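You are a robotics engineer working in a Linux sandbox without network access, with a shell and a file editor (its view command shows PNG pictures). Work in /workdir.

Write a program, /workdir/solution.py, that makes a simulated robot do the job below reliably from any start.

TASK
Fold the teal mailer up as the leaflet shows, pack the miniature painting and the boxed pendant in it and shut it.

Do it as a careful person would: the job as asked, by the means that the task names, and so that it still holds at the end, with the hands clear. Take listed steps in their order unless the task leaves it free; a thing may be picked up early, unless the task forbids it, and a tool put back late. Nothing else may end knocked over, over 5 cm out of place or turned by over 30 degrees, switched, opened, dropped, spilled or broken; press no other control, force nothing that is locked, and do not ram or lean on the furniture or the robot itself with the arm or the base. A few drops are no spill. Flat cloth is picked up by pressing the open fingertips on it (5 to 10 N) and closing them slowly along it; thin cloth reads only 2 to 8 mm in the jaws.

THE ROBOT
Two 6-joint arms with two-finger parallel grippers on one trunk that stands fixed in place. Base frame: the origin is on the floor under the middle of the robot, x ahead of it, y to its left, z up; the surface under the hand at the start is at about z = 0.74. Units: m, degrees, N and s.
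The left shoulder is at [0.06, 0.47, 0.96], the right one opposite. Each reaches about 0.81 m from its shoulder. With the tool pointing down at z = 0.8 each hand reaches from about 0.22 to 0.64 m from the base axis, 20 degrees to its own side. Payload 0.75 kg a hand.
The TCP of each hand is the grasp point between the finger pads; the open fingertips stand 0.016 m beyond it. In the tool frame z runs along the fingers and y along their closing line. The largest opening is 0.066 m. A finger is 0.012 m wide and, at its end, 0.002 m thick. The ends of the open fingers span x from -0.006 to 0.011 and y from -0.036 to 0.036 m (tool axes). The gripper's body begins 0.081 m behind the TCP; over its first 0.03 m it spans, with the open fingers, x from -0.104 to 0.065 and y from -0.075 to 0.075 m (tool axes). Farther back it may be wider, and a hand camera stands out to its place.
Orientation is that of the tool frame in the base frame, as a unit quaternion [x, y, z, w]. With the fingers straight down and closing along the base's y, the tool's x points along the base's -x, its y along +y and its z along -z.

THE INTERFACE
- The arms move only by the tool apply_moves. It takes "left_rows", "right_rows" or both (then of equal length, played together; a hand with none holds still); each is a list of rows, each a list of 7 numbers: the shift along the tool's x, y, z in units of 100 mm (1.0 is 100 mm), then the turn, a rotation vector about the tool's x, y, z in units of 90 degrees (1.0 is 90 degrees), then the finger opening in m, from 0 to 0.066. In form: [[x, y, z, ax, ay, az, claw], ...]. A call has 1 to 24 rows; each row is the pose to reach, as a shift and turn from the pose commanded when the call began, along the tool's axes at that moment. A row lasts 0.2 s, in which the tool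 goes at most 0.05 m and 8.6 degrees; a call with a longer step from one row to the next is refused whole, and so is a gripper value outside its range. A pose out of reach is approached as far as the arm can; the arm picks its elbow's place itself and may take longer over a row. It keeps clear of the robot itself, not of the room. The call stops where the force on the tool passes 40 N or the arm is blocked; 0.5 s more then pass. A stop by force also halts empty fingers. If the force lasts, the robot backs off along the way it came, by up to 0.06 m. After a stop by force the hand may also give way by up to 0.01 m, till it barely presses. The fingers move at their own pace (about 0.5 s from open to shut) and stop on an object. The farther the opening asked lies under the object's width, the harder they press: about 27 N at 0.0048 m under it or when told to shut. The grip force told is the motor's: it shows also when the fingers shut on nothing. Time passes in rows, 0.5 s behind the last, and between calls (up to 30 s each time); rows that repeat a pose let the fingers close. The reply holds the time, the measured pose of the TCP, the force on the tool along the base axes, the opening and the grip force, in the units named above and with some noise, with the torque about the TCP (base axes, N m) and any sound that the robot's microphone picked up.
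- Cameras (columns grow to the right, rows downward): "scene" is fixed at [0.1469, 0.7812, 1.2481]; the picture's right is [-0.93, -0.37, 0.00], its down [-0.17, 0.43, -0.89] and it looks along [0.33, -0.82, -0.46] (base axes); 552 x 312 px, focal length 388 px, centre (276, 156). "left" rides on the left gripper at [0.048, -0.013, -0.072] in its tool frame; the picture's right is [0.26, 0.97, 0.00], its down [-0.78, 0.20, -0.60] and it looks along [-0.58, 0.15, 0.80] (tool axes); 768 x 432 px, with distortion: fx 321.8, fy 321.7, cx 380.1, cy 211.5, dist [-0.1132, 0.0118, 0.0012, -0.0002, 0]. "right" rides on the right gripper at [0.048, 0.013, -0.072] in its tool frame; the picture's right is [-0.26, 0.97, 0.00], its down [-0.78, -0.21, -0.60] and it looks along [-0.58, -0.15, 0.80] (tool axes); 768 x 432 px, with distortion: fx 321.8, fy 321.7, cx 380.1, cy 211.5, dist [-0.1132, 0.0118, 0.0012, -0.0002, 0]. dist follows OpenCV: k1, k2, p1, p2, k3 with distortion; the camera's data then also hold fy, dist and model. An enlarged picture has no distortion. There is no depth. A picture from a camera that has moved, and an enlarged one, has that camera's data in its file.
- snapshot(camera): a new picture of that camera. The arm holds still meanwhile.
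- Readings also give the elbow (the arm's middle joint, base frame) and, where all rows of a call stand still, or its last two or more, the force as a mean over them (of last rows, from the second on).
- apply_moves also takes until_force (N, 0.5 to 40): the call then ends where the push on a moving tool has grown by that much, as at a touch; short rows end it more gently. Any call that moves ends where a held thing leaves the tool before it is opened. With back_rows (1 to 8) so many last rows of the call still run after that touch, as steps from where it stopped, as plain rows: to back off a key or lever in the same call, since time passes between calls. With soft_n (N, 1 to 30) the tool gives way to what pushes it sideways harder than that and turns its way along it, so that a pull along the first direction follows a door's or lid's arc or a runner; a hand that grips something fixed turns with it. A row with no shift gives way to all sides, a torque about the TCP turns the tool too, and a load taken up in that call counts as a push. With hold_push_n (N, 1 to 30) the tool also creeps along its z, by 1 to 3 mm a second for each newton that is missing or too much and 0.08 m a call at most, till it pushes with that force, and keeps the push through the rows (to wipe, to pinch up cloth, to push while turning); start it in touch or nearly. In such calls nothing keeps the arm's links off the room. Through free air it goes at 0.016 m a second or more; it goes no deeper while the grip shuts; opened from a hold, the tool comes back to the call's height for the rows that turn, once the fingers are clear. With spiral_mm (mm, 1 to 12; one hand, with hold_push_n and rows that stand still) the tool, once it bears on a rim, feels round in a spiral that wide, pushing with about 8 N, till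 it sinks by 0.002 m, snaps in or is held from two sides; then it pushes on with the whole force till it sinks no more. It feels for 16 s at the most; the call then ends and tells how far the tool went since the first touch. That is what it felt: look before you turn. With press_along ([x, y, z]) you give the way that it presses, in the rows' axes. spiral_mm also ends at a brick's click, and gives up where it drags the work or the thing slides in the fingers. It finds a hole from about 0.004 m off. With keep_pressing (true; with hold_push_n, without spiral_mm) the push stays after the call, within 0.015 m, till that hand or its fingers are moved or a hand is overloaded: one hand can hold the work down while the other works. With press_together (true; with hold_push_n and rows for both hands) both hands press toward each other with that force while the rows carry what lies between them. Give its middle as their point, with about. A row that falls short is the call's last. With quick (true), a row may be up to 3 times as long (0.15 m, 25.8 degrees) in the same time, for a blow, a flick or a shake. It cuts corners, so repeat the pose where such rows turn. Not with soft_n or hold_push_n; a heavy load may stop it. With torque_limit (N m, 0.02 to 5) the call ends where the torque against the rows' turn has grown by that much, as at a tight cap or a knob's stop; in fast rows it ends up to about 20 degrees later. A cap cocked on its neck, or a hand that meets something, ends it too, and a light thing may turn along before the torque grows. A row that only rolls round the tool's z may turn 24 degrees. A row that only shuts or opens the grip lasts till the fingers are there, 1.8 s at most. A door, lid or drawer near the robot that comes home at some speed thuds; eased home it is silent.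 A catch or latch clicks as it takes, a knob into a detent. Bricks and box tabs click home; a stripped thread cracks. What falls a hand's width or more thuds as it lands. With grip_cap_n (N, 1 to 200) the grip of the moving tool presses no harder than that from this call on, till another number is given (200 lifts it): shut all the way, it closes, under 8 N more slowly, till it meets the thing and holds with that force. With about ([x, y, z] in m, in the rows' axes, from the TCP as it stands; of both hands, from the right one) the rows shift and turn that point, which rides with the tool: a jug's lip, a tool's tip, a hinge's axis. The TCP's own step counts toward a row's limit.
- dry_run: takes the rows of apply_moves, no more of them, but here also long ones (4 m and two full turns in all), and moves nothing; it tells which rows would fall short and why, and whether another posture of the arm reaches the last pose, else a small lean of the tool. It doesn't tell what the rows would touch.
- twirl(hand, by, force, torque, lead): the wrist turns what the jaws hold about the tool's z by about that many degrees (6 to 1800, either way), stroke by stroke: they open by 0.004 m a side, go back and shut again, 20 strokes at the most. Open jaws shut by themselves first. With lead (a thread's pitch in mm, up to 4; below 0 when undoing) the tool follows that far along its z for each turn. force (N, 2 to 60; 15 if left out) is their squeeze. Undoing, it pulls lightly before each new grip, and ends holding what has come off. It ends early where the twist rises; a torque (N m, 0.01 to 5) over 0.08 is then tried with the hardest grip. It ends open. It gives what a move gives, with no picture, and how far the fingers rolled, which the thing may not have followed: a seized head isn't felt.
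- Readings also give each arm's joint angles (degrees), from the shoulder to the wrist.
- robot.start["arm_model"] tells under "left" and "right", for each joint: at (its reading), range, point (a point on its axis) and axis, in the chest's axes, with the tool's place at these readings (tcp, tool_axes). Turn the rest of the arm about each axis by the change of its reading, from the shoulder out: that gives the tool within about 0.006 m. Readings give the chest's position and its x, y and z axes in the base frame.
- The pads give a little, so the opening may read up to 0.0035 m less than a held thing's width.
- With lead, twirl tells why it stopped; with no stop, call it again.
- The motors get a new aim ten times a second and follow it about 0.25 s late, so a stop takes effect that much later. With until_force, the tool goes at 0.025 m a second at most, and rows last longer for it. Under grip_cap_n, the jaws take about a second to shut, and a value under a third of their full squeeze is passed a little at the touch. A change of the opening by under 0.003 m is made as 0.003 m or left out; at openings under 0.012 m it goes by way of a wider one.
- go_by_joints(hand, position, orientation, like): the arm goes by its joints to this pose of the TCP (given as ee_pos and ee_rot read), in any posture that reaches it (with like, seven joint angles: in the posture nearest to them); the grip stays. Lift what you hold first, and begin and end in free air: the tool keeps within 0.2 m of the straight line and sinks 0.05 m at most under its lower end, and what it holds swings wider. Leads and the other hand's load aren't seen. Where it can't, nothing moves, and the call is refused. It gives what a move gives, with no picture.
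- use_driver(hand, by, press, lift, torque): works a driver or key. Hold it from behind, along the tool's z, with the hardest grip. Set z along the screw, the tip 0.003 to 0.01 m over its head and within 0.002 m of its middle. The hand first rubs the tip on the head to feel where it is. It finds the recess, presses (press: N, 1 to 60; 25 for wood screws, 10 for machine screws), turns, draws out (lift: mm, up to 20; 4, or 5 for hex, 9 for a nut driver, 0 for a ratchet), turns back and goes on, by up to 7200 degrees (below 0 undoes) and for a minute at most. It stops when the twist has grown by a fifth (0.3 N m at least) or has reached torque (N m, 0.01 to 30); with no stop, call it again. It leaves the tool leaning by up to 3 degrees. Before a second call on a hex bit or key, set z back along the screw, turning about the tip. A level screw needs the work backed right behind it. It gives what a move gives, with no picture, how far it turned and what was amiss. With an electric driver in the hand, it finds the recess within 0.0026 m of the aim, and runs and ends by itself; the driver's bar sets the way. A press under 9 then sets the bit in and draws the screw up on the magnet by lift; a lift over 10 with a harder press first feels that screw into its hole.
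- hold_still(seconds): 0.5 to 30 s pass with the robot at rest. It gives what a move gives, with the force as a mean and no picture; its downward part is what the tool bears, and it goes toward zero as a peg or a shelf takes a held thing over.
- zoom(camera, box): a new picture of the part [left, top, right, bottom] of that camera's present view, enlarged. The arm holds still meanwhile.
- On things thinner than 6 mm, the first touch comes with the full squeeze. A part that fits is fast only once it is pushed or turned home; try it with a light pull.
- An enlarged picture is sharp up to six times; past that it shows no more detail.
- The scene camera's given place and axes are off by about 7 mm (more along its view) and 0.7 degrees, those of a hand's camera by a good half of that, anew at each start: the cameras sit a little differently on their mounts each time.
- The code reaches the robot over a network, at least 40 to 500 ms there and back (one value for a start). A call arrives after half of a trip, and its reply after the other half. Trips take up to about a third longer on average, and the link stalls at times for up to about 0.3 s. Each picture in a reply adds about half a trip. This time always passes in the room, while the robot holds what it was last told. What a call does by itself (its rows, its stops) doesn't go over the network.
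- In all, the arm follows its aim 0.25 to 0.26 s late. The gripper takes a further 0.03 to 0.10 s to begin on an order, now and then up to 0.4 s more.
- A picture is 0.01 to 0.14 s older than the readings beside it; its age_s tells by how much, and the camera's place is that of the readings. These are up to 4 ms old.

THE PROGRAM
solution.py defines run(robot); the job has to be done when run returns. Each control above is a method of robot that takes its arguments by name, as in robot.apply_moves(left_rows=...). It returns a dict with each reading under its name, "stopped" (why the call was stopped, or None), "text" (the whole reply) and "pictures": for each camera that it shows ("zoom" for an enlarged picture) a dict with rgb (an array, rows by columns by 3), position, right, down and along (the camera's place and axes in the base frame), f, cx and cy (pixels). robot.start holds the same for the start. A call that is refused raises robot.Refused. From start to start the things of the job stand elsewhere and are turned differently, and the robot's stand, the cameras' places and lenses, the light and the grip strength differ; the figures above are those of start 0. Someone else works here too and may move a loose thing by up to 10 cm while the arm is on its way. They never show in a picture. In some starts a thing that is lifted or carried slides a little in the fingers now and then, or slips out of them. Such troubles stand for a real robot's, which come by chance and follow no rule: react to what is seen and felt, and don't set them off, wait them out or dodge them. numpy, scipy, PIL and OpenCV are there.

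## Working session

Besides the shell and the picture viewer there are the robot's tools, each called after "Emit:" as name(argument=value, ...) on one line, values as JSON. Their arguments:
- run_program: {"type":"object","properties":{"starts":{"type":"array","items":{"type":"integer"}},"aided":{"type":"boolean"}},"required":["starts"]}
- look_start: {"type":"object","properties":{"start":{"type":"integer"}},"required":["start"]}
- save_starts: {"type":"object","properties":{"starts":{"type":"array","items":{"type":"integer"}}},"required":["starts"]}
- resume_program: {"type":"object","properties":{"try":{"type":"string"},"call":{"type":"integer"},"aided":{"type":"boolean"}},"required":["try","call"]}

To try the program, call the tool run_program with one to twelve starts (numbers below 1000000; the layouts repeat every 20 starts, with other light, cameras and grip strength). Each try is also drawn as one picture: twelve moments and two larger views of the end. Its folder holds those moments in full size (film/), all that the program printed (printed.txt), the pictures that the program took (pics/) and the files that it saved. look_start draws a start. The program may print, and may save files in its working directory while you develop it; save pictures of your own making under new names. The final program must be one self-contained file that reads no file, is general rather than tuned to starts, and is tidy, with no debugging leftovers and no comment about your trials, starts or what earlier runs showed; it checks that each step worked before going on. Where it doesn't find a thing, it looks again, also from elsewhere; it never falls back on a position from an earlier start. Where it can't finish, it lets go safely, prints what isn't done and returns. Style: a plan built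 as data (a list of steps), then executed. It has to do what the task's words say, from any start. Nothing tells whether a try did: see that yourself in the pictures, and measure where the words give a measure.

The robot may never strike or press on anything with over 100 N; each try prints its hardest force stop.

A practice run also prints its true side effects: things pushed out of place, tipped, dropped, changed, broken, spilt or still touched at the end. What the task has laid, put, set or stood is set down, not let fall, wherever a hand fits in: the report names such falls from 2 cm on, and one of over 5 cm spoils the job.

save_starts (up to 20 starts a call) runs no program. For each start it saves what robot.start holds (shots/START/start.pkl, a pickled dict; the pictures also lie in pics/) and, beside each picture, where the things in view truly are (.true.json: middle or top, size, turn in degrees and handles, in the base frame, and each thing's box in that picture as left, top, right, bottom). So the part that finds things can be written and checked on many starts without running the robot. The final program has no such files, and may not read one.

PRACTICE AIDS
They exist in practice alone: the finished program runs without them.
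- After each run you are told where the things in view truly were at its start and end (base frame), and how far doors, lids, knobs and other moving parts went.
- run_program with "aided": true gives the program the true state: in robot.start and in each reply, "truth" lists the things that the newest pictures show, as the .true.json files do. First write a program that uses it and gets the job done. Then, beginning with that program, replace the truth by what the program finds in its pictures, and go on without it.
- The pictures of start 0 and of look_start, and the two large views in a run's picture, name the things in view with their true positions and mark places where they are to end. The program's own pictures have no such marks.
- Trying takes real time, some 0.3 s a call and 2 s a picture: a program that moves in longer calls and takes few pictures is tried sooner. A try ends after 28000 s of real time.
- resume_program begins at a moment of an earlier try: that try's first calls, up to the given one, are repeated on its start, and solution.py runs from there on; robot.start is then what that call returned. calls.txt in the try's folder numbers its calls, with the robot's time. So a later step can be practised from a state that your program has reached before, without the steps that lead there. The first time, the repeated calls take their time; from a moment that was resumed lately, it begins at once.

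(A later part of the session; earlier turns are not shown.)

```bash
cd /workdir && cat dev/job.py | head -520
```

```text
X, Y, Z = np.eye(3)
FRONT_HINGE, BACK_HINGE = ((0, -51.4, 1.5), -X), ((0, 51.6, 1.5), X)
SIDE_HINGE, INNER_HINGE = ((88.3, 0, 1.5), -Y), ((149, 0, 1.5), -Y)
DRAG_SPOTS = [(118, 0), (118, 35), (118, -35), (103, 76), (103, -76), (55, 150)]
# Where the wrists (of the hand that lifts the lid, and of the other) and the lowest parts of the hands get to
# while the front and back wall are raised.
LEAD_WRISTS = [(154, 187, 216), (89, 118, 178), (170, -70, 290)]
OTHER_WRISTS = [(-13, -13, 215), (-32, -60, 250), (-100, -15, 240)]
LOW_PARTS = [(-7, -160), (-62, -160)]
STAND = 0.186
LID_ANGLES = [(lid, flap) for lid, flap in product(range(-5, 95, 3), range(24, 113, 8)) if lid < 66 or 165 < lid + flap < 184]
SIDE_ANGLES = [(outer, *rolled) for outer in range(0, 91, 10)
               for rolled in ((8, 8), (20, 30), (45, 45), (30, 80), (60, 60), (70, 80), (89, 89))]


def swung(hinge, point, deg):
    origin, axis = hinge
    return origin + turn(axis, deg) @ (np.array(point, float) - origin)


def posed(points, poses):
    """These points (mm, mailer frame) at each pose (x, y, yaw) of the mailer."""
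    c, s = np.cos(poses[..., 2:]), np.sin(poses[..., 2:])
    x, y, z = np.divide([(*p, 0)[:3] for p in points], 1000).T
    return np.stack([poses[..., :1] + c * x - s * y, poses[..., 1:2] + s * x + c * y, TABLE + z + 0 * c], -1)


def up(deg):
    """Along a flap that is tipped this far from upright toward the front."""
    return np.array([0, -sin(deg), cos(deg)])


def squared(R, item):
    """By how many degrees these tool axes have to turn to close across the item."""
    turned = np.degrees(item.state[2] - np.arctan2(R[1, 1], R[0, 1]))
    return (turned + item.symmetry / 2) % item.symmetry - item.symmetry / 2


def side_hinges(hand):
    return [f'{hand.name} {part}' for part in ('outer wall', 'wall top', 'inner wall')]


class Job(Bench):
    """The steps of the job, and the tests that tell whether each is done."""

    def __init__(self, robot):
        super().__init__(robot)
        self.outline = np.unique(self.mailer.rims[::6, 1:3] * 1000, axis=0)
        self.surveyed, self.lid_sank, self.lead = False, False, 1
        self.places, self.slots, self.clicks_before = {}, {}, {}

    # Getting ready

    def survey(self):
        hands = list(self.hands.values())
        for trim in (self.scene_trim, *(hand.trim for hand in hands)):
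            trim[:] = 0
        for hand in hands:
            hand.restart(hand.command)
        self.overview = View(self.take(self.robot.snapshot(camera='scene'))['pictures']['scene'], self.scene_trim)
        first = [self.overview, *map(self.hand_view, hands)]
        if not self.find_blank(first):
            raise Trouble('the flat mailer cannot be found')
        shift = np.clip(0.6 * (self.mailer.centre - [0.35, 0, TABLE]), [0, -0.05, 0], [0.04, 0.05, 0])
        views = []
        for tip, camera, toward, by in SURVEY_POSES:
            self.fly(*[(hand, beside(hand, *tip) + shift, leaning(hand.side * camera + 180, hand.side * toward, by), OPEN)
                       for hand in hands])
            views += map(self.hand_view, hands)
        views.append(self.scene_view(self.mailer, 0.04))
        if not self.calibrate(views):
            raise Trouble('the pictures of the mailer do not agree')
        for hand in hands:
            hand.restart(hand.command)
        for view in first:
            view.settle(0)
        self.withdraw(*hands)
        for item in self.items.values():
            if not self.find_anywhere(item, first + views[:2]):
                self.find(item)
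        self.map_table(first + views)
        self.choose_places()
        self.surveyed = True

    def choose_places(self):
        """Where the mailer is to lie while its walls are raised and afterwards, clear of all else and within reach."""
        home = np.array([max(0.36, self.edge + 0.06), 0, -np.pi / 2])
        poses = home + np.mgrid[-0.05:0.021:0.005, -0.1:0.101:0.01, -0.5:0.51:0.05].reshape(3, -1).T
        scores = {}
        for lead in (1, -1):
            reach = [np.linalg.norm(posed(np.multiply(wrists, [lead, 1, 1]), poses) - shoulder(side), axis=2).max(1)
                     for side, wrists in ((lead, LEAD_WRISTS), (-lead, OTHER_WRISTS))]
            p, R = forward(-lead, self.hands[-lead].joints(np.array([0.27, 0, TABLE + 0.02]), leaning(90 * lead, 0, 0)))
            misread = (p - 0.095 * R[:, 2])[0] - 0.27
            margins = [0.585 - np.maximum(*reach), self.room_at(posed(self.outline, poses)).min(1) - 0.008,
                       posed(np.multiply(LOW_PARTS, [lead, 1]), poses)[..., 0].min(1) + misread - STAND - 0.003,
                       poses[:, 0] - self.edge - 0.05]
            scores[lead] = np.min(margins, 0).clip(None, 0.006) - 0.02 * np.linalg.norm((poses - home) * [1, 1, 0.2], axis=1)
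        self.lead = max(scores, key=lambda lead: scores[lead].max())
        self.places = {'flat': poses[scores[self.lead].argmax()], 'home': home}
        for item, slot in zip(sorted(self.items.values(), key=lambda item: item.state[1]), (31, -31)):
            self.slots[item] = slot

    def route(self, place):
        """Poses on the mailer's way there, bowed toward the robot as far as other things call for."""
        start, t = self.mailer.state[:3], np.linspace(0, 1, 23)[:, None]
        way = self.places[place] - start
        routes = np.array([start + way * t - np.sin(np.pi * t) * [bow, 0, 0]
                           for bow in np.arange(0, min(0.061, 0.001 + 0.5 * np.linalg.norm(way * [1, 1, 0.2])), 0.01)])
        room = self.room_at(posed(self.outline, routes)).min(2)[:, 1:-1].clip(0, 0.024)
        return routes[(room.sum(1) * (place == 'flat')).round(3).argmax()]

    def clearance(self, points, item):
        """How far the item, at these places, keeps from where the mailer and the fingers still have to go."""
        walls_up = self.mailer['back wall'] > 45
        poses = self.route('home') if walls_up else np.r_[self.route('flat'), [self.places['home']]]
        swept = posed([p for p in self.outline if p[1] < 110 or not walls_up], poses).reshape(-1, 3)
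        fingers = posed([(x, y) for x in (-262, -230, 230, 262) for y in (-30, 0)], self.places['home'])
        return np.linalg.norm(points[:, None, :2] - np.r_[swept, fingers][:, :2], axis=2).min(1) - item.radius

    def is_handy(self, item):
        x, y = item.state[:2]
        return 0.35 < x < 0.48 and 0.22 < abs(y) < 0.5 and abs(squared(leaning(0, 0, 0), item)) < 25

    def lies_ready(self, name):
        item = self.items[name]
        self.look()
        self.find(item)
        return self.is_handy(item) and self.clearance(item.centre[None], item)[0] > 0.006

    def parking_place(self, hand, item):
        spots = np.mgrid[0.36:0.46:0.01, 0.26:0.48:0.01, TABLE:1].reshape(3, -1).T * [1, -hand.side, 1]
        margins = [self.clearance(spots, item) - 0.012, self.room_at(spots) - item.radius, spots[:, 0] - self.edge - 0.055,
                   *(np.linalg.norm(spots - other.centre, axis=1) - 0.11 for other in self.items.values() if other is not item)]
        return spots[(np.min(margins, 0).clip(None, 0.008) - 0.02 * np.linalg.norm(spots - [0.38, 0, TABLE], axis=1)).argmax()]

    def move_aside(self, name):
        item = self.items[name]
        hand = self.hands[-1 if item.state[1] > 0 else 1]
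        place = self.parking_place(hand, item)
        R = leaning(180, 0, np.interp(item.state[0], [0.24, 0.31, 0.48, 0.56], [25, 0, 0, -25]))
        self.pick(hand, item, R)
        self.go(hand, (hand.aim() + 0.012 * Z,), speed=0.006)
        self.fly((hand, place + 0.018 * Z, R))
        self.set_down(hand, place)
        self.go(hand, (place + 0.08 * Z,), speed=0.02)
        self.withdraw(hand)

    def pick(self, hand, item, R):
        """Grip the item with the tool leant as in R, and turned as little from R as will do."""
        def grip():
            return yawed(squared(R, item)) @ R

        hand.finger = 0
        clear_of_lid = hand.box.along(0, -0.035, 0) * (item.floor > TABLE)
        self.fly((hand, item.centre + 0.11 * Z + clear_of_lid, grip(), OPEN))
        for height, leeway in ((0.045, 0.035), (0.03, 0.008)):
            before = item.centre
            if not self.read_item(item, [self.hand_view(hand), self.scene_view(item, 0.1)], 0.12):
                raise Trouble(f'the {item.name} is not under the hand')
            if np.linalg.norm(item.centre - before) > leeway:
                raise Trouble(f'the {item.name} has been moved')
            self.fly((hand, item.centre + height * Z, grip()))
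        self.go(hand, (item.centre + 0.006 * Z,), speed=0.008)
        hand.squeeze = 0.02
        self.go(hand, (None, None, item.width), rest=3)
        if not -0.007 < hand.opening - item.width < 0.003:
            raise Trouble(f'the {item.name} is not in the fingers')
        hand.load, item.floor = item, TABLE

    def set_down(self, hand, place):
        self.go(hand, (place + 0.005 * Z,), speed=0.004, rest=1)
        item, hand.load, hand.squeeze = hand.load, None, 0.0
        item.state[:3] = *place[:2], np.arctan2(*hand.goal[1][1::-1, 1])
        self.go(hand, *[(None, None, item.width + more) for more in (-0.003, -0.003, 0.0005, 0.0005, 0.004)], rest=1)

    def lies_at(self, place, leeway=0.008):
        self.look()
        off = self.mailer.state[:3] - self.places[place]
        return max(np.hypot(*off[:2]), 0.145 * abs(off[2])) < leeway

    def drag(self, place):
        """Slide the mailer along under a fingertip of each hand."""
        self.release()
        route, walls_up = self.route(place), self.mailer['front wall'] > 3
        route = route[abs(route[:, 2] - route[0, 2]) < 0.62]
        spots = [(side * x, y) for x, y in DRAG_SPOTS[:1 if walls_up else None] for side in HAND_OF]
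        tracks = posed(spots, route).transpose(1, 0, 2) + 0.003 * Z
        margin = {side: np.minimum(tracks[..., 0] - 0.27,
                                   0.57 - np.linalg.norm(tracks + [0, -0.09 * side, 0.2] - shoulder(side), axis=2)).min(1)
                  for side in HAND_OF}
        apart = (tracks[:, None, :, 1] - tracks[None, :, :, 1]).min(2)
        score = np.minimum(np.minimum.outer(margin[-1], margin[1]), apart - 0.14).clip(None, 0.01) + 0.01 * apart
        paths = {}
        for hand, k in zip(self.hands.values(), np.unravel_index(score.argmax(), score.shape)):
            way = unit(np.gradient(tracks[k], axis=0))
            paths[hand] = [(p, yawed(np.degrees(pose[2]) + 90 if walls_up else 0) @ leaning(180, -90 * hand.side, 25), 0.0,
                            5.3 * d - 12 * Z) for p, d, pose in zip(tracks[k], way, route)]
            hand.finger = 0
        for height in (0.06, 0.012):
            self.fly(*[(hand, stops[0][0] + height * Z, *stops[0][1:3]) for hand, stops in paths.items()])
        if self.has_shifted():
            raise Trouble('the mailer has been moved')
        self.play({hand: hand.path([stops[0][:1], (None, None, None, -12 * Z)], 0.005, rest=1) for hand, stops in paths.items()})
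        self.play({hand: hand.path(stops[:1], 1) for hand, stops in paths.items()})
        self.play(paths)
        self.mailer.state[:3] = route[-1]
        for _ in range(2):
            self.play({hand: hand.path([(None, None, None, hand.push + np.clip(0.7 * hand.missing_push(), -4, 4) * [1, 1, 0])])
                       for hand in paths})
        self.play({hand: hand.path([(None, None, None, -12 * Z), (None,), (hand.aim() + 0.07 * Z,)]) for hand in paths})
        self.withdraw(*paths)

    def has_shifted(self):
        before = self.mailer.state[:3].copy()
        self.look()
        return np.linalg.norm((self.mailer.state[:3] - before) * [1, 1, 0.12]) > 0.007

    # Holding and pushing

    def worker(self, side, hold):
        """The hand on this side, once the other one pins the mailer."""
        hand, (lean, gap, push, way) = self.hands[-side], HOLDS[hold]
        if (self.holder, self.holding) != (hand, hold):
            self.release()
            self.look()
            box, hand.finger = hand.box, 0
            self.fly((hand, box.at(way[0]), box.lean(*lean), gap))
            self.fly((hand, box.at(way[1])))
            if self.has_shifted():
                self.fly((hand, box.at(way[1]), box.lean(*lean)))
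            self.fly((hand, box.at(way[2])))
            self.go(hand, (box.at(way[3]),), speed=0.005)
            self.go(hand, (None, None, None, -push * Z), rest=1)
            self.holder, self.holding = hand, hold
        self.look()
        if np.linalg.norm(hand.box.local(hand.tip())[:2] - way[3][:2]) > 12:
            raise Trouble('the holding finger is not on its spot')
        return self.hands[side]

    def braced(self, hand, *stops, speed):
        """Go through the stops while the holding hand leans against the push."""
        paths, holder = {hand: hand.path(stops, speed)}, self.holder
        if holder:
            paths[holder] = [(holder.aim(), holder.goal[1], holder.gap, np.r_[-0.7 * push[:2], holder.push[2]])
                             for *_, push in paths[hand]]
        self.play(paths)

    def track(self, hand, stops, speed, most):
        """Go through the stops, adding what force was missing at the one before."""
        extra = np.zeros(3)
        for p, R, gap, push in stops:
            self.braced(hand, (p, R, gap, push + extra), speed=speed)
            extra = np.clip(extra + 0.65 * hand.missing_push(), -most, most)
            if np.linalg.norm(hand.tip() - hand.aim()) > 0.016:
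                raise Trouble(f'the {hand.name} hand is held up')

    def catch(self, hand, edge, outward, R, push):
        """Set an open finger down beside a flap's edge and press it against the edge."""
        box, out, edge = hand.box, 7 * heading(outward), np.array([*edge, 0.0])
        hand.lead_with(R, box.along(out))
        self.fly((hand, box.at(edge + out + 40 * Z), R, OPEN))
        self.fly((hand, box.at(edge + out + 6 * Z)))
        self.go(hand, (box.at(edge + out - Z), None, None, -3 * Z), speed=0.003)
        edge[2] = min(box.local(hand.tip())[2] - 0.8, 2)
        self.braced(hand, (box.at(edge), None, None, box.along(push) * min(1, 5 / np.linalg.norm(push)) - 3 * Z),
                    (None, None, None, box.along(push) - 4 * Z), speed=0.03)

    def is_bent(self, name, least):
        self.look()
        return self.mailer[name] >= least

    def is_lifted(self, name, x, y, least):
        self.look()
        return self.mailer.point(name, x, y)[2] >= TABLE + least / 1000

    # The front and back wall

    def crease_front_wall(self):
        hand = self.worker(-self.lead, 'front')
        box, edge, way = hand.box, (32, -110.3, -1), heading(100)
        self.fly((hand, box.at(120, -80, 110), box.tool(270, 4, 0, -1), OPEN))
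        self.doubt(['front wall'], 7, range(0, 31, 3))
        self.catch(hand, edge[:2], 270, box.tool(270, 4, 0, -1), 13 * way)
        for angle, force in ((8, 13), (16, 13), (22, 12.7), (28, 11.8)):
            self.braced(hand, (box.at(swung(FRONT_HINGE, edge, angle)), None, None, box.along(way) * force), speed=0.004)
        self.braced(hand, (box.at(swung(FRONT_HINGE, edge, 20)),), (box.at(32, -120, 12),), speed=0.005)
        self.go(hand, (box.at(32, -120, 50),))
        self.withdraw(hand)

    def fold_front_wall(self):
        hand = self.worker(-self.lead, 'front')
        box, start = hand.box, min(self.mailer['front wall'], 55)
        overlap = min(swung(FRONT_HINGE, (32, -110.3, 0), start)[2] - 3, 7)

        def stop(angle):
            point = (swung(FRONT_HINGE, (32, -110.3, 0), angle) - overlap * Z if angle < 90 else
                     swung(FRONT_HINGE, (32, overlap - 108.4, 0), angle))
            force = 2 if angle == start else np.interp(angle, [45, 60, 90, 150], [6, 5, 4.5, 2])
            return (box.at(point), box.tool(270, np.interp(angle, [60, 90], [4, 0]), np.interp(angle, [45, 100], [0, 20]), -1),
                    np.interp(angle, [80, 110], [OPEN, 0.03]), box.along(force * Y))

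        p, R, *_ = stop(start)
        hand.lead_with(R, box.along(-Y))
        self.fly((hand, box.at(120, -80, 110), R, OPEN))
        self.fly((hand, p + box.along(0, -0.009, 0.04)))
        self.fly((hand, p + box.along(0, -0.009, 0.006)))
        self.go(hand, (p + box.along(0, -0.008, 0),), speed=0.005)
        self.doubt(['front wall'], 83, range(0, 106, 3))
        self.loose |= {'left front ear', 'right front ear'}
        for angle in np.arange(start, 58, 10):
            self.braced(hand, stop(angle), speed=0.005)
        self.track(hand, map(stop, (*range(65, 140, 10), 141, 144)), 0.006, 10)
        self.dwell(9)
        self.braced(hand, *[stop(angle)[:3] for angle in (130, 110, 90, 75)], speed=0.01)
        self.go(hand, (hand.aim() + box.along(0, -0.01, 0.05),))
        self.withdraw(hand)

    def behind_lid(self, box, angle, force=0, overlap=15):
        """The stop at which a finger behind the lid wing's edge holds back wall and lid at this angle."""
        point = (swung(BACK_HINGE, (97, 196.8, 0), angle) - overlap * Z if angle < 90 else
                 swung(BACK_HINGE, (97, 196.8 - overlap, 0), angle))
        R = box.tool(np.interp(angle, [10, 70], [70, 90]), np.interp(angle, [0, 25, 50, 90, 100, 135], [6, 10, 10, 0, 0, 12]),
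                     np.interp(angle, [20, 90], [-12, -25]), 1)
        return (box.at(point), R, np.interp(angle, [105, 130], [OPEN, 0.03]),
                box.along(heading(np.interp(angle, [20, 70], [248, 262]))) * force)

    def reach_behind_lid(self, hand, angle):
        box = hand.box
        p, R, *_ = self.behind_lid(box, angle)
        hand.lead_with(R, box.along(Y))
        self.fly((hand, box.at(200, 60, 130), R, OPEN))
        self.fly((hand, p + box.along(0.05, 0, 0.02)))
        self.fly((hand, p))

    def crease_back_wall(self):
        hand = self.worker(self.lead, 'middle')
        box, edge, way = hand.box, (95, 197.5, -1), heading(248)
        self.fly((hand, box.at(170, 120, 110), box.tool(70, 6, -12, 1), OPEN))
        self.doubt(['back wall'], 3, range(0, 25, 3))
        self.loose.add('lid')
        self.catch(hand, edge[:2], 70, box.tool(70, 6, -12, 1), 11 * way)
        for angle, force in ((8, 11), (16, 11), (22, 11), (28, 10.5), (33, 9.5)):
            self.braced(hand, (box.at(swung(BACK_HINGE, edge, angle)), None, None, box.along(way) * force), speed=0.006)
        self.dwell(2)
        self.braced(hand, (box.at(swung(BACK_HINGE, edge, 16)), None, None, box.along(way) * 4), (box.at(100, 208, 28),), speed=0.008)
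        self.go(hand, (box.at(130, 205, 70),))
        self.withdraw(hand)

    def lift_back_wall(self):
        hand = self.worker(self.lead, 'middle')
        box, overlap = hand.box, np.clip(1000 * (self.mailer.point('lid', 0, 196.8)[2] - TABLE), 2, 15)
        self.fly((hand, box.at(170, 120, 110), box.tool(70, 6, -12, 1), OPEN))
        self.doubt(['back wall'], 30, range(0, 61, 3))
        self.catch(hand, (97, 196.8), 70, box.tool(70, 6, -12, 1), 4 * heading(248))
        for angle in range(15, 80, 10):
            self.braced(hand, self.behind_lid(box, angle, np.interp(angle, [30, 45, 75], [5, 3, 1.5]),
                                              np.interp(angle, [45, 65], [overlap, 15])), speed=0.008)
        self.braced(hand, *[self.behind_lid(box, angle) for angle in (60, 45, 30)], speed=0.015)
        self.go(hand, (hand.aim() + box.along(0.06, 0, 0.03),))
        self.withdraw(hand)

    def fold_back_wall(self):
        hand = self.worker(self.lead, 'wall')
        box, start = hand.box, min(self.mailer['back wall'], 70)
        self.reach_behind_lid(hand, start - 6)
        self.doubt(['back wall'], 81, range(0, 106, 3))
        self.loose |= {'left back ear', 'right back ear'}
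        for angle in (*np.arange(start + 12, 132, 14), 138, 144, 150):
            self.braced(hand, self.behind_lid(box, angle, np.interp(angle, [45, 60, 120, 145], [1, 1.3, 1, 0.5])), speed=0.012)
        self.dwell(12)
        self.braced(hand, *[self.behind_lid(box, angle) for angle in (130, 115, 100, 88, 78)], speed=0.015)
        self.go(hand, (hand.aim() + box.along(0.06, 0, 0.03),))
        self.withdraw(hand)

    def straighten_front_wall(self, side):
        hand = self.worker(side, 'inside')
        box = hand.box
        self.fly((hand, box.at(190, -30, 90), box.lean(-20, 44, -79), 0.0))
        self.fly((hand, box.at(135, -85, 50)))
        self.fly((hand, box.at(76, -82, 28)))
        self.doubt(['front wall'], 84, range(60, 97, 3))
        self.go(hand, (box.at(76, -59, 28), None, None, box.along(2 * Y)), speed=0.006, rest=1)
        self.go(hand, (box.at(76, -80, 28),), (box.at(150, -85, 60),), speed=0.015)
        self.withdraw(hand)

    def straighten_back_wall(self, side):
        hand = self.worker(side, 'inside')
        box = hand.box
        self.reach_behind_lid(hand, 62)
        self.doubt(['back wall'], 82, range(60, 97, 3))
        self.go(hand, self.behind_lid(box, 78, 0.3), self.behind_lid(box, 92, 0.5), speed=0.012, rest=1)
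        self.go(hand, self.behind_lid(box, 75), (self.behind_lid(box, 75)[0] + box.along(0.06, 0, 0.03),), speed=0.02)
        self.withdraw(hand)

    # The ears and the sides

    def fold_ear(self, side, end):
        hand = self.worker(side, 'inside')
        box, name, wall, front = hand.box, f'{hand.name} {end} ear', f'{end} wall', end == 'front'
        sign, slope = -1 if front else 1, self.mailer[wall]
        first, last = np.array([(-20, 44, -79), (3, 43, -160)] if front else [(25, 47, -11), (-25, 49, -117)], float)
        upward, inward = np.array([0, sign * cos(slope), sin(slope)]), np.array([0, -sign * sin(slope), cos(slope)])

        def stop(angle, off=0, force=0):
            out = sin(angle) * X - cos(angle) * inward
            off += np.interp(angle, [0, 40, 80, 152], [8, 5, 4, 6] if front else [6, 4, 4, 6])
            point = [85, 51.5 * sign, 1.5] + 15 * upward + 37 * (cos(angle) * X + sin(angle) * inward) + off * out
            return box.at(point), box.lean(*(first + (last - first) * np.clip(angle / 152, 0, 1))), 0.0, -box.along(out) * force

        p, R, *_ = stop(-12, 6) if front else stop(-10, 3)
        self.fly((hand, box.at(200, 0, 110), R, 0.0))
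        self.fly((hand, p + box.along(0.045, -0.007 if front else 0.002, 0.035)))
        self.fly((hand, p))
        self.doubt([wall], slope - 8, slope + np.arange(-21, 7, 3))
        self.doubt([name], 92, range(-15, 121, 3))
        self.go(hand, stop(0, 0, 1), *[stop(angle, 0, 2) for angle in range(15, 80, 15)], speed=0.008)
        self.go(hand, *[stop(angle, 0, 1.8) for angle in (90, 105, 120, 135, 150, 154)], speed=0.008)
        self.dwell(6)
        self.go(hand, *[stop(angle, 2) for angle in (130, 110, 90)], stop(80, 5), (box.at(150, 10 * sign, 70),), speed=0.015)
        self.watch_side(hand)

    def crease_side(self, side):
        hand = self.worker(side, 'inside')
        box, edge, way = hand.box, (211, -26, -1), heading(182)
        self.fly((hand, box.at(215, -20, 100), box.tool(0, 7, -6, -1), OPEN))
        self.doubt(side_hinges(hand)[1:], 8, np.arange(0, 25, 1.5))
        self.catch(hand, edge[:2], 0, box.tool(0, 7, -6, -1), 9 * way)
        for angle in (10, 20, 30, 40, 50):
            push = box.along(way) * np.interp(angle, [25, 50], [9, 5])
            self.braced(hand, (box.at(swung(INNER_HINGE, edge, angle)), None, None, push), speed=0.005)
        self.braced(hand, (box.at(swung(INNER_HINGE, edge, 30)), None, None, box.along(way)), (box.at(222, -26, 25),),
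                    (box.at(235, -26, 60),), speed=0.01)
        self.watch_side(hand)

    def roll_side(self, side):
        """Raise the outer wall, roll the inner wall over the ears and pinch it home."""
        hand = self.hands[side]
        box, (outer, top, inner) = hand.box, side_hinges(hand)
        rolled, half_rolled = self.is_rolled(side), self.mailer[top] + self.mailer[inner] > 70
        self.clicks_before.setdefault(side, self.clicks)

        def tool(lean):
            return box.tool(0, lean, np.interp(lean, [5, 30], [-23, -3]), -1)

        def stop(angle, radius, lean, force, gap=None):
            out, over = np.array([cos(angle), 0, sin(angle)]), np.clip(angle - 30, angle / 3, 90)
            point = swung(((88.3, -4, 60.4), -Y), (88.3, -4, 67.4), over) + radius * np.cross(out, Y) + 2.5 * out
            return box.at(point), tool(lean), gap or min(OPEN, (90.5 - point[0]) / cos(lean) / 1000), -box.along(out) * force

        if not rolled:
            self.worker(side, 'inside')
        self.doubt([outer, top, inner], (90, 89, 89), SIDE_ANGLES)
        if rolled:
            self.release()
            self.fly((hand, box.at(85, -25, 90), tool(0), 0.04))
            self.go(hand, (box.at(85, -8, 45),), (box.at(85, -4, 14),), speed=0.015)
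        else:
            if not half_rolled:
                self.scoop_side(hand)
                first = [(35, 9, 36, 5, 0.012), (50, 7, 33, 8, 0.018), (70, 7, 28, 9, 0.024), (90, 10, 24, 9), (105, 13, 21, 8)]
            else:
                hand.lead_with(tool(35), box.along(X))
                self.fly((hand, box.at(190, -4, 70), tool(35), OPEN))
                self.go(hand, (box.at(150, -4, 30),), (box.at(120, -4, 34),), (box.at(91, -4, 36), None, None, box.along(-2 * X)), speed=0.008)
                hand.finger, first = -hand.finger, [(90, 4, 22, 8), (100, 5, 20, 18), (110, 9, 19, 12)]
            for row in (*first, (118, 17, 18, 6), (133, 30, 12, 3.5)):
                self.braced(hand, stop(*row), speed=0.006)
            self.release()
            for row in ((145, 42, 6, 2), (152, 50, 1, 1)):
                self.go(hand, stop(*row), speed=0.006)
        self.seat_side(hand, tool(0))
        if self.is_rolled(side):
            self.press_side(hand)

    def scoop_side(self, hand):
        box = hand.box
        hand.lead_with(box.tool(0, 0, -5, -1), box.along(-X))
        self.fly((hand, box.at(240, -4, 60), box.tool(0, 36, -5, -1), 0.0))
        self.fly((hand, box.at(230, -4, 16)))
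        self.fly((hand, box.at(224, -4, 6)))
        self.braced(hand, (box.at(207, -4, 6), None, None, box.along(-X)), speed=0.005)
        for angle, radius, lean in ((10, 116, 38), (20, 113, 42), (40, 110, 45), (60, 104, 45), (75, 92, 42), (88, 80, 38)):
            self.braced(hand, (box.at(swung(SIDE_HINGE, (88.3 + radius, -4, -1), angle)), box.tool(0, lean, -5, -1), 0.0,
                               box.along(-2, 0, 0.6)), speed=0.01)

    def seat_side(self, hand, R):
        """Pinch the double wall shut and slide the grip down, which draws the tab into its slot."""
        box, clicks = hand.box, self.clicks
        hand.lead_with(R, box.along(X))
        for height in (11, 10, 9, 9, 9, 9):
            self.go(hand, (box.at(90, -4, height), R, 0.0), rest=3)
            if hand.opening < 0.012:
                break
            self.go(hand, (None, None, hand.opening + 0.004), rest=1)
        else:
            raise Trouble(f'the {hand.name} inner wall is jammed')
        for grip, push in ((9, 10), (12, 17)):
            if self.clicks == clicks:
                lower = np.maximum(hand.tip() - 0.006 * Z, [-1, -1, TABLE + 0.008])
                self.go(hand, (lower, None, None, -push * Z), speed=0.002, rest=3, grip_cap_n=grip)
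        self.go(hand, (None,))
        hand.finger, hand.gap, hand.goal = 0, 0.009, (hand.pose()[0], R)
        self.go(hand, (None, None, 0.02), (None, None, OPEN), rest=3, grip_cap_n=200)
        self.go(hand, (box.at(92, -6, 45),), (box.at(98, -15, 110),), speed=0.012)
        self.watch_side(hand)

    def press_side(self, hand):
        box = hand.box
        self.fly((hand, box.at(110, -30, 100), box.tool(90, -22, 0, -1), 0.0))
        self.fly((hand, box.at(83, -5, 76)))
        self.go(hand, (box.at(83, -4, 64),), speed=0.004)
        self.go(hand, (None, None, None, -16 * Z), rest=2)
        self.go(hand, (None,), (box.at(86, -20, 85),), (box.at(120, -40, 110),))
        self.withdraw(hand)

    def is_rolled(self, side):
        self.look()
```

```bash
cd /workdir && sed -n 520,769p dev/job.py
```

```text
        self.look()
        outer, top, inner = side_hinges(self.hands[side])
        return self.mailer[outer] > 76 and self.mailer[top] + self.mailer[inner] > 116

    def is_locked(self, side):
        """Whether the side stands rolled and its tab was heard to click."""
        if not self.is_rolled(side) or self.clicks <= self.clicks_before.get(side, np.inf):
            return False
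        fixed = [*side_hinges(self.hands[side]), *(f'{HAND_OF[side]} {end} ear' for end in ('front', 'back'))]
        self.mailer.bend(fixed, [90, 92, 87, 89, 89])
        self.loose -= set(fixed)
        return True

    # The contents and the lid

    def fold_wing(self, side):
        """Sweep the wing round with one finger, then pinch it against the lid, so that it stays square."""
        hand = self.worker(side, 'box')
        box, name = hand.box, f'{hand.name} lid wing'
        lid, R = box.local(self.mailer.point('lid', 0, 162))[1] - 1.5, box.tool(90, 0, -72, 1)

        def stop(angle):
            out = np.array([sin(angle), cos(angle), 0])
            give = np.interp(angle, [0, 15, 20, 60, 90, 120], [4, -4.5, -4.5, -0.8, 0, 2])
            point = np.array([77.2 + 44 * cos(angle), lid + give - 44 * sin(angle), 112]) + 1.5 * out
            gap = min(OPEN, (lid + np.interp(angle, [90, 120], [25, 4]) - point[1]) / 1000)
            return box.at(point), R, gap, -3 * box.along(out * [1, angle < 90, 1])

        angles = [angle for angle in (0, 15, 35, 55, 75, 95, 115, 135) if angle > min(self.mailer[name], 80) - 25]
        first = box.at(119, lid + 14, 112) if angles[0] == 0 else stop(angles[0])[0]
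        hand.lead_with(R, box.along(-Y))
        self.fly((hand, first + box.along(0.05, 0, 0.013), R, OPEN))
        self.fly((hand, first))
        self.doubt([name], 94, range(0, 121, 3))
        for angle in angles:
            self.braced(hand, stop(angle), speed=0.008)
        self.go(hand, (box.at(24, lid - 21.3, 112), None, 0.0233), speed=0.008)
        self.go(hand, (box.at(26, lid - 6, 112), None, 0.007), speed=0.005, rest=6)
        self.go(hand, (box.at(26, lid - 26, 112), None, 0.04), (box.at(28, lid - 40, 112), None, OPEN), speed=0.006)
        self.go(hand, (box.at(58, lid - 57, 112),), speed=0.006)
        self.go(hand, (box.at(140, lid - 57, 125),))
        self.withdraw(hand)

    def is_packed(self, name):
        """Whether the item lies in the mailer and leaves room for what is still to come."""
        item = self.items[name]
        self.release()
        self.look()
        if item.floor == TABLE:
            self.find(item)
        return item.floor > TABLE and (abs(self.hands[1].box.local(item.centre)[0] - self.slots[item]) < 12
                                       or all(other.floor > TABLE for other in self.items.values()))

    def pack(self, name):
        item, box = self.items[name], self.hands[1].box
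        hand, x, outside = self.hands[1 if box.local(item.centre)[0] > 0 else -1], self.slots[item], item.floor == TABLE
        if outside and not self.is_handy(item):
            return self.move_aside(name)
        self.pick(hand, item, box.lean(*REACHING_IN))
        self.go(hand, (hand.aim() + 0.07 * Z,), speed=0.015)
        if outside:
            self.fly((hand, box.at(130 * hand.side, -60, 95), box.lean(*REACHING_IN)))
            self.look()
        self.fly((hand, box.at(x, -30, 90), box.lean(*REACHING_IN)))
        self.fly((hand, box.at(x, -6, 76)))
        self.go(hand, (box.at(x, -5, 50),), (box.at(x, -1, 20),), speed=0.012)
        self.set_down(hand, box.at(x, -1, 3))
        self.go(hand, (box.at(x, -3, 35),), (box.at(x, -25, 95),), speed=0.02)
        self.peek(hand, item)

    def lid_hand(self):
        """The hand nearer the lid, and where the lid's hinge and the lid are."""
        hand = self.hands[-1 if self.mailer.point('lid', 0, 110)[1] > 0.01 else 1]
        wall = self.mailer['back wall']
        return hand, np.array([0, 51.6 + 58.8 * cos(wall), 1.5 + 58.8 * sin(wall)]), wall + self.mailer['lid'] - 90

    def bend_tuck_flap(self):
        hand, hinge, lid = self.lid_hand()
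        box, start = hand.box, max(0, self.mailer['tuck flap'])

        def stop(angle, radius=22, gap=0.003, down=0):
            tilt = lid + min(5, angle / 3)
            R = box.axes @ turn(X, angle + tilt) @ box.axes.T @ box.tool(90, 0, -22, -1)
            return box.at(hinge + 99.5 * up(tilt) + radius * up(angle + tilt) + (0.4 * radius - 3.8) * X), R, gap, -down * Z

        self.fly((hand, box.at(150, 20, 240), stop(start)[1], 0.03))
        self.fly((hand, *stop(start, 70, 0.03)[:3]))
        self.fly((hand, *stop(start, 22, 0.03)[:3]))
        self.doubt(['lid'], self.mailer['lid'], range(-9, 16, 3))
        self.doubt(['tuck flap'], 47, range(0, 91, 3))
        hand.squeeze = 0.004
        self.go(hand, stop(start), rest=3)
        self.go(hand, stop(start, down=5.5))
        for last in (30, 60, 87):
            if last > start:
                self.go(hand, *[stop(angle, down=5.5) for angle in (last - 20, last - 10, last) if angle > start])
        self.dwell(3)
        self.go(hand, *[stop(angle, down=3) for angle in (77, 67, 57)], stop(47))
        hand.squeeze = 0.0
        self.go(hand, stop(47, 22, 0.02), rest=1)
        self.go(hand, stop(47, 75, 0.02))
        self.go(hand, (hand.aim() + box.along(0.1, 0, 0.02),))
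        self.withdraw(hand)

    def shut_lid(self):
        """Wedge lid and tuck flap between the open fingers, lower the flap in behind the front wall, press the lid home."""
        self.worker(self.lid_hand()[0].side, 'behind')
        hand, hinge, start = self.hands[-self.holder.side], *self.lid_hand()[1:]
        box, hinge, tuck = hand.box, hinge + 2 * X, self.mailer['tuck flap']

        def wedge(lid, flap, radius=45, slack=0, share=1):
            arm, lean = radius * up(lid + flap) + 1.5 * up(lid + flap - 90), np.interp(lid, [5, 16, 54, 60], [0, 6, 25, 27])
            gap = (1.5 - arm @ up(lid - 90)) / cos(lid - lean) + slack
            push = -4.5 * up(lid + flap - 90) - 2.8 * up(lid - 90) * (slack < 10)
            return box.at(hinge + 99.5 * up(lid) + arm), box.tool(90, -lean, -15, -1), min(OPEN, gap / 1000), share * box.along(push)

        def on_top(lid, lean, force):
            return (box.at(hinge + 61 * up(lid) + 1.5 * up(lid - 90)), box.tool(90, -lean, -15, -1), OPEN,
                    -box.along(up(lid - 90)) * force)

        tucked_in = start > 62 and start + tuck > 164
        p, R, *_ = on_top(min(start, 85), 6, 0) if tucked_in else wedge(start, tuck)
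        hand.lead_with(R, box.along(Y if tucked_in else -Y))
        self.fly((hand, p + box.along(0.13, 0, 0.05), R, OPEN))
        self.fly((hand, p + box.along(0.01, 0, 0.05)))
        self.fly((hand, p + 0.008 * Z))
        self.doubt(['lid', 'tuck flap'], (91, 88), LID_ANGLES)
        if not tucked_in:
            bending = [(min(start + more, max(start - more, 46)), flap, *rest) for more, flap, *rest in
                       ((2, 60, 45, 30, 0.3), (3, 80, 45, 15, 0.8), (5, 98, 45, 4), (8, 109)) if flap > tuck]
            lowering = [row for row in ((16, 109), (25, 110), (35, 111, 44), (44, 113, 42), (50, 115, 40), (56, 115, 37),
                                        (61, 115, 35), (66, 115, 31)) if row[0] > min(start + 8, 46)]
            self.track(hand, [wedge(*row) for row in bending + lowering], 0.007, 4)
            if hand.tip()[2] - hand.aim()[2] > 0.008:
                self.go(hand, wedge(50, 115, 40), wedge(35, 100, 45, 10, 0), wedge(30, 70, 50, 30, 0), speed=0.007)
                raise Trouble('the tuck flap is caught on the front wall')
            self.track(hand, [wedge(72, 108, 23, 3, 0.8)], 0.005, 4)
            hand.finger *= -1
        self.track(hand, [on_top(78, 6, 4), on_top(85, 4, 5), on_top(90, 2, 6)], 0.005, 4)
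        self.go(hand, on_top(91, 2, 10))
        self.dwell(8)
        self.lid_sank = hand.tip()[2] - hand.aim()[2] < 0.005
        self.go(hand, (None,), (hand.aim() + 0.08 * Z,), speed=0.01)
        self.withdraw(hand)
        self.release()

    def is_shut(self):
        self.look()
        return self.lid_sank and self.mailer['back wall'] + self.mailer['lid'] > 172

    # Running the plan

    def relax(self, hand):
        """Bring the command back to where the hand has got to."""
        hand.finger, hand.gap = 0, hand.load.width if hand.load else max(hand.opening, 0)
        hand.goal, hand.push = forward(hand.side, hand.command, hand.trim), np.zeros(3)
        self.go(hand, (hand.tip(), hand.pose()[1]), speed=0.015, spin=4)

    def let_go(self, hand):
        item = hand.load
        if item:
            place = self.parking_place(hand, item)
            self.go(hand, (np.r_[hand.aim()[:2], TABLE + 0.09],), speed=0.015)
            self.fly((hand, place + 0.09 * Z))
            self.go(hand, (place + 0.02 * Z,), speed=0.015)
            self.set_down(hand, place)
        elif hand is not self.holder and hand.gap > 0.0015:
            hand.squeeze = 0.0
            self.go(hand, (None, None, min(OPEN, hand.gap + 0.03)), rest=2, grip_cap_n=200)

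    def back_off(self, hand):
        back = hand.aim() - 0.07 * hand.goal[1][:, 2]
        back[0] = max(back[0], min(hand.aim()[0], 0.3))
        self.go(hand, (back,), (np.maximum(back, [0.28, -1, TABLE + 0.1]),), speed=0.012)

    def recover(self):
        """Let go of everything, setting down what is carried, and take the hands to their lookouts."""
        for hand in sorted(set(self.hands.values()) - self.watching, key=lambda hand: hand is self.holder):
            for move in (self.relax, self.let_go, self.back_off):
                with suppress(Trouble):
                    move(hand)
            if hand.load:
                raise Trouble(f'the {hand.load.name} cannot be set down')
            self.withdraw(hand)
        self.holder = None

    def carry_out(self, step):
        """Work at a step till its test is met; tell whether it is."""
        for attempt in range(step.tries + 1):
            try:
                if set(self.hands.values()) - self.watching - {self.holder} and self.surveyed:
                    self.recover()
                if step.test[0](self, *step.test[1:]):
                    return True
                if attempt == step.tries:
                    break
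                if step.place and not self.lies_at(step.place, 0.022 if attempt < 2 else 0.01):
                    self.drag(step.place)
                step.action[0](self, *step.action[1:])
            except (Trouble, self.robot.Refused) as trouble:
                print(f'{step.text}: {trouble}')
        return False


Step = namedtuple('Step', 'text action test place tries needed', defaults=(None, 5, True))
CONTENTS = ('miniature painting', 'boxed pendant')


def make_plan():
    def fold(text, action, hinge, least, place=None, **more):
        return Step(text, action, (Job.is_bent, hinge, least), place, **more)

    clear_away = [Step(f'move the {name} out of the way', (Job.move_aside, name), (Job.lies_ready, name)) for name in CONTENTS]
    plan = [Step('find the things', (Job.survey,), (lambda job: job.surveyed,)),
            *clear_away,
            Step('lay the mailer straight', (Job.drag, 'flat'), (Job.lies_at, 'flat'), tries=7, needed=False),
            fold('crease the front wall', (Job.crease_front_wall,), 'front wall', 3.5, 'flat'),
            fold('fold the front wall up', (Job.fold_front_wall,), 'front wall', 72, 'flat'),
            fold('firm up the front wall', (Job.fold_front_wall,), 'front wall', 81, 'flat', tries=2, needed=False),
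            Step('crease the back wall', (Job.crease_back_wall,), (Job.is_lifted, 'lid', 0, 197, 3), 'flat'),
            fold('lift the back wall', (Job.lift_back_wall,), 'back wall', 18, 'flat'),
            fold('fold the back wall up', (Job.fold_back_wall,), 'back wall', 68, 'flat'),
            Step('draw the mailer to the middle', (Job.drag, 'home'), (Job.lies_at, 'home'), tries=3, needed=False),
            fold('firm up the back wall', (Job.fold_back_wall,), 'back wall', 80, 'home', tries=2, needed=False)]
    plan += [fold(f'fold the {HAND_OF[side]} {end} ear in', (Job.fold_ear, side, end), f'{HAND_OF[side]} {end} ear', 76, 'home')
             for side in (1, -1) for end in ('back', 'front')]
    plan += clear_away
    for side in (-1, 1):
        word = HAND_OF[side]
        plan += [fold('set the front wall upright', (Job.straighten_front_wall, side), 'front wall', 80, tries=2, needed=False),
                 fold('set the back wall upright', (Job.straighten_back_wall, side), 'back wall', 79, tries=2, needed=False),
                 Step(f'crease the {word} side', (Job.crease_side, side), (Job.is_lifted, f'{word} inner wall', side * 211, 0, 10)),
                 Step(f'roll the {word} side in', (Job.roll_side, side), (Job.is_locked, side), tries=6)]
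    plan += [fold(f'fold the {HAND_OF[side]} lid wing', (Job.fold_wing, side), f'{HAND_OF[side]} lid wing', 84) for side in (1, -1)]
    plan += [Step(f'pack the {name}', (Job.pack, name), (Job.is_packed, name), tries=7) for name in CONTENTS]
    return plan + [fold('bend the tuck flap', (Job.bend_tuck_flap,), 'tuck flap', 35),
                   Step('shut the lid', (Job.shut_lid,), (Job.is_shut,))]


def run(robot):
    job, plan = Job(robot), make_plan()
    for number, step in enumerate(plan):
        if not job.carry_out(step) and step.needed:
            try:
                job.recover()
            except (Trouble, robot.Refused) as trouble:
                print(f'The hands could not be drawn clear: {trouble}')
            print('Not done:', '; '.join(later.text for later in plan[number:] if later.needed))
            return
    print('The mailer is folded, packed and shut.')
```

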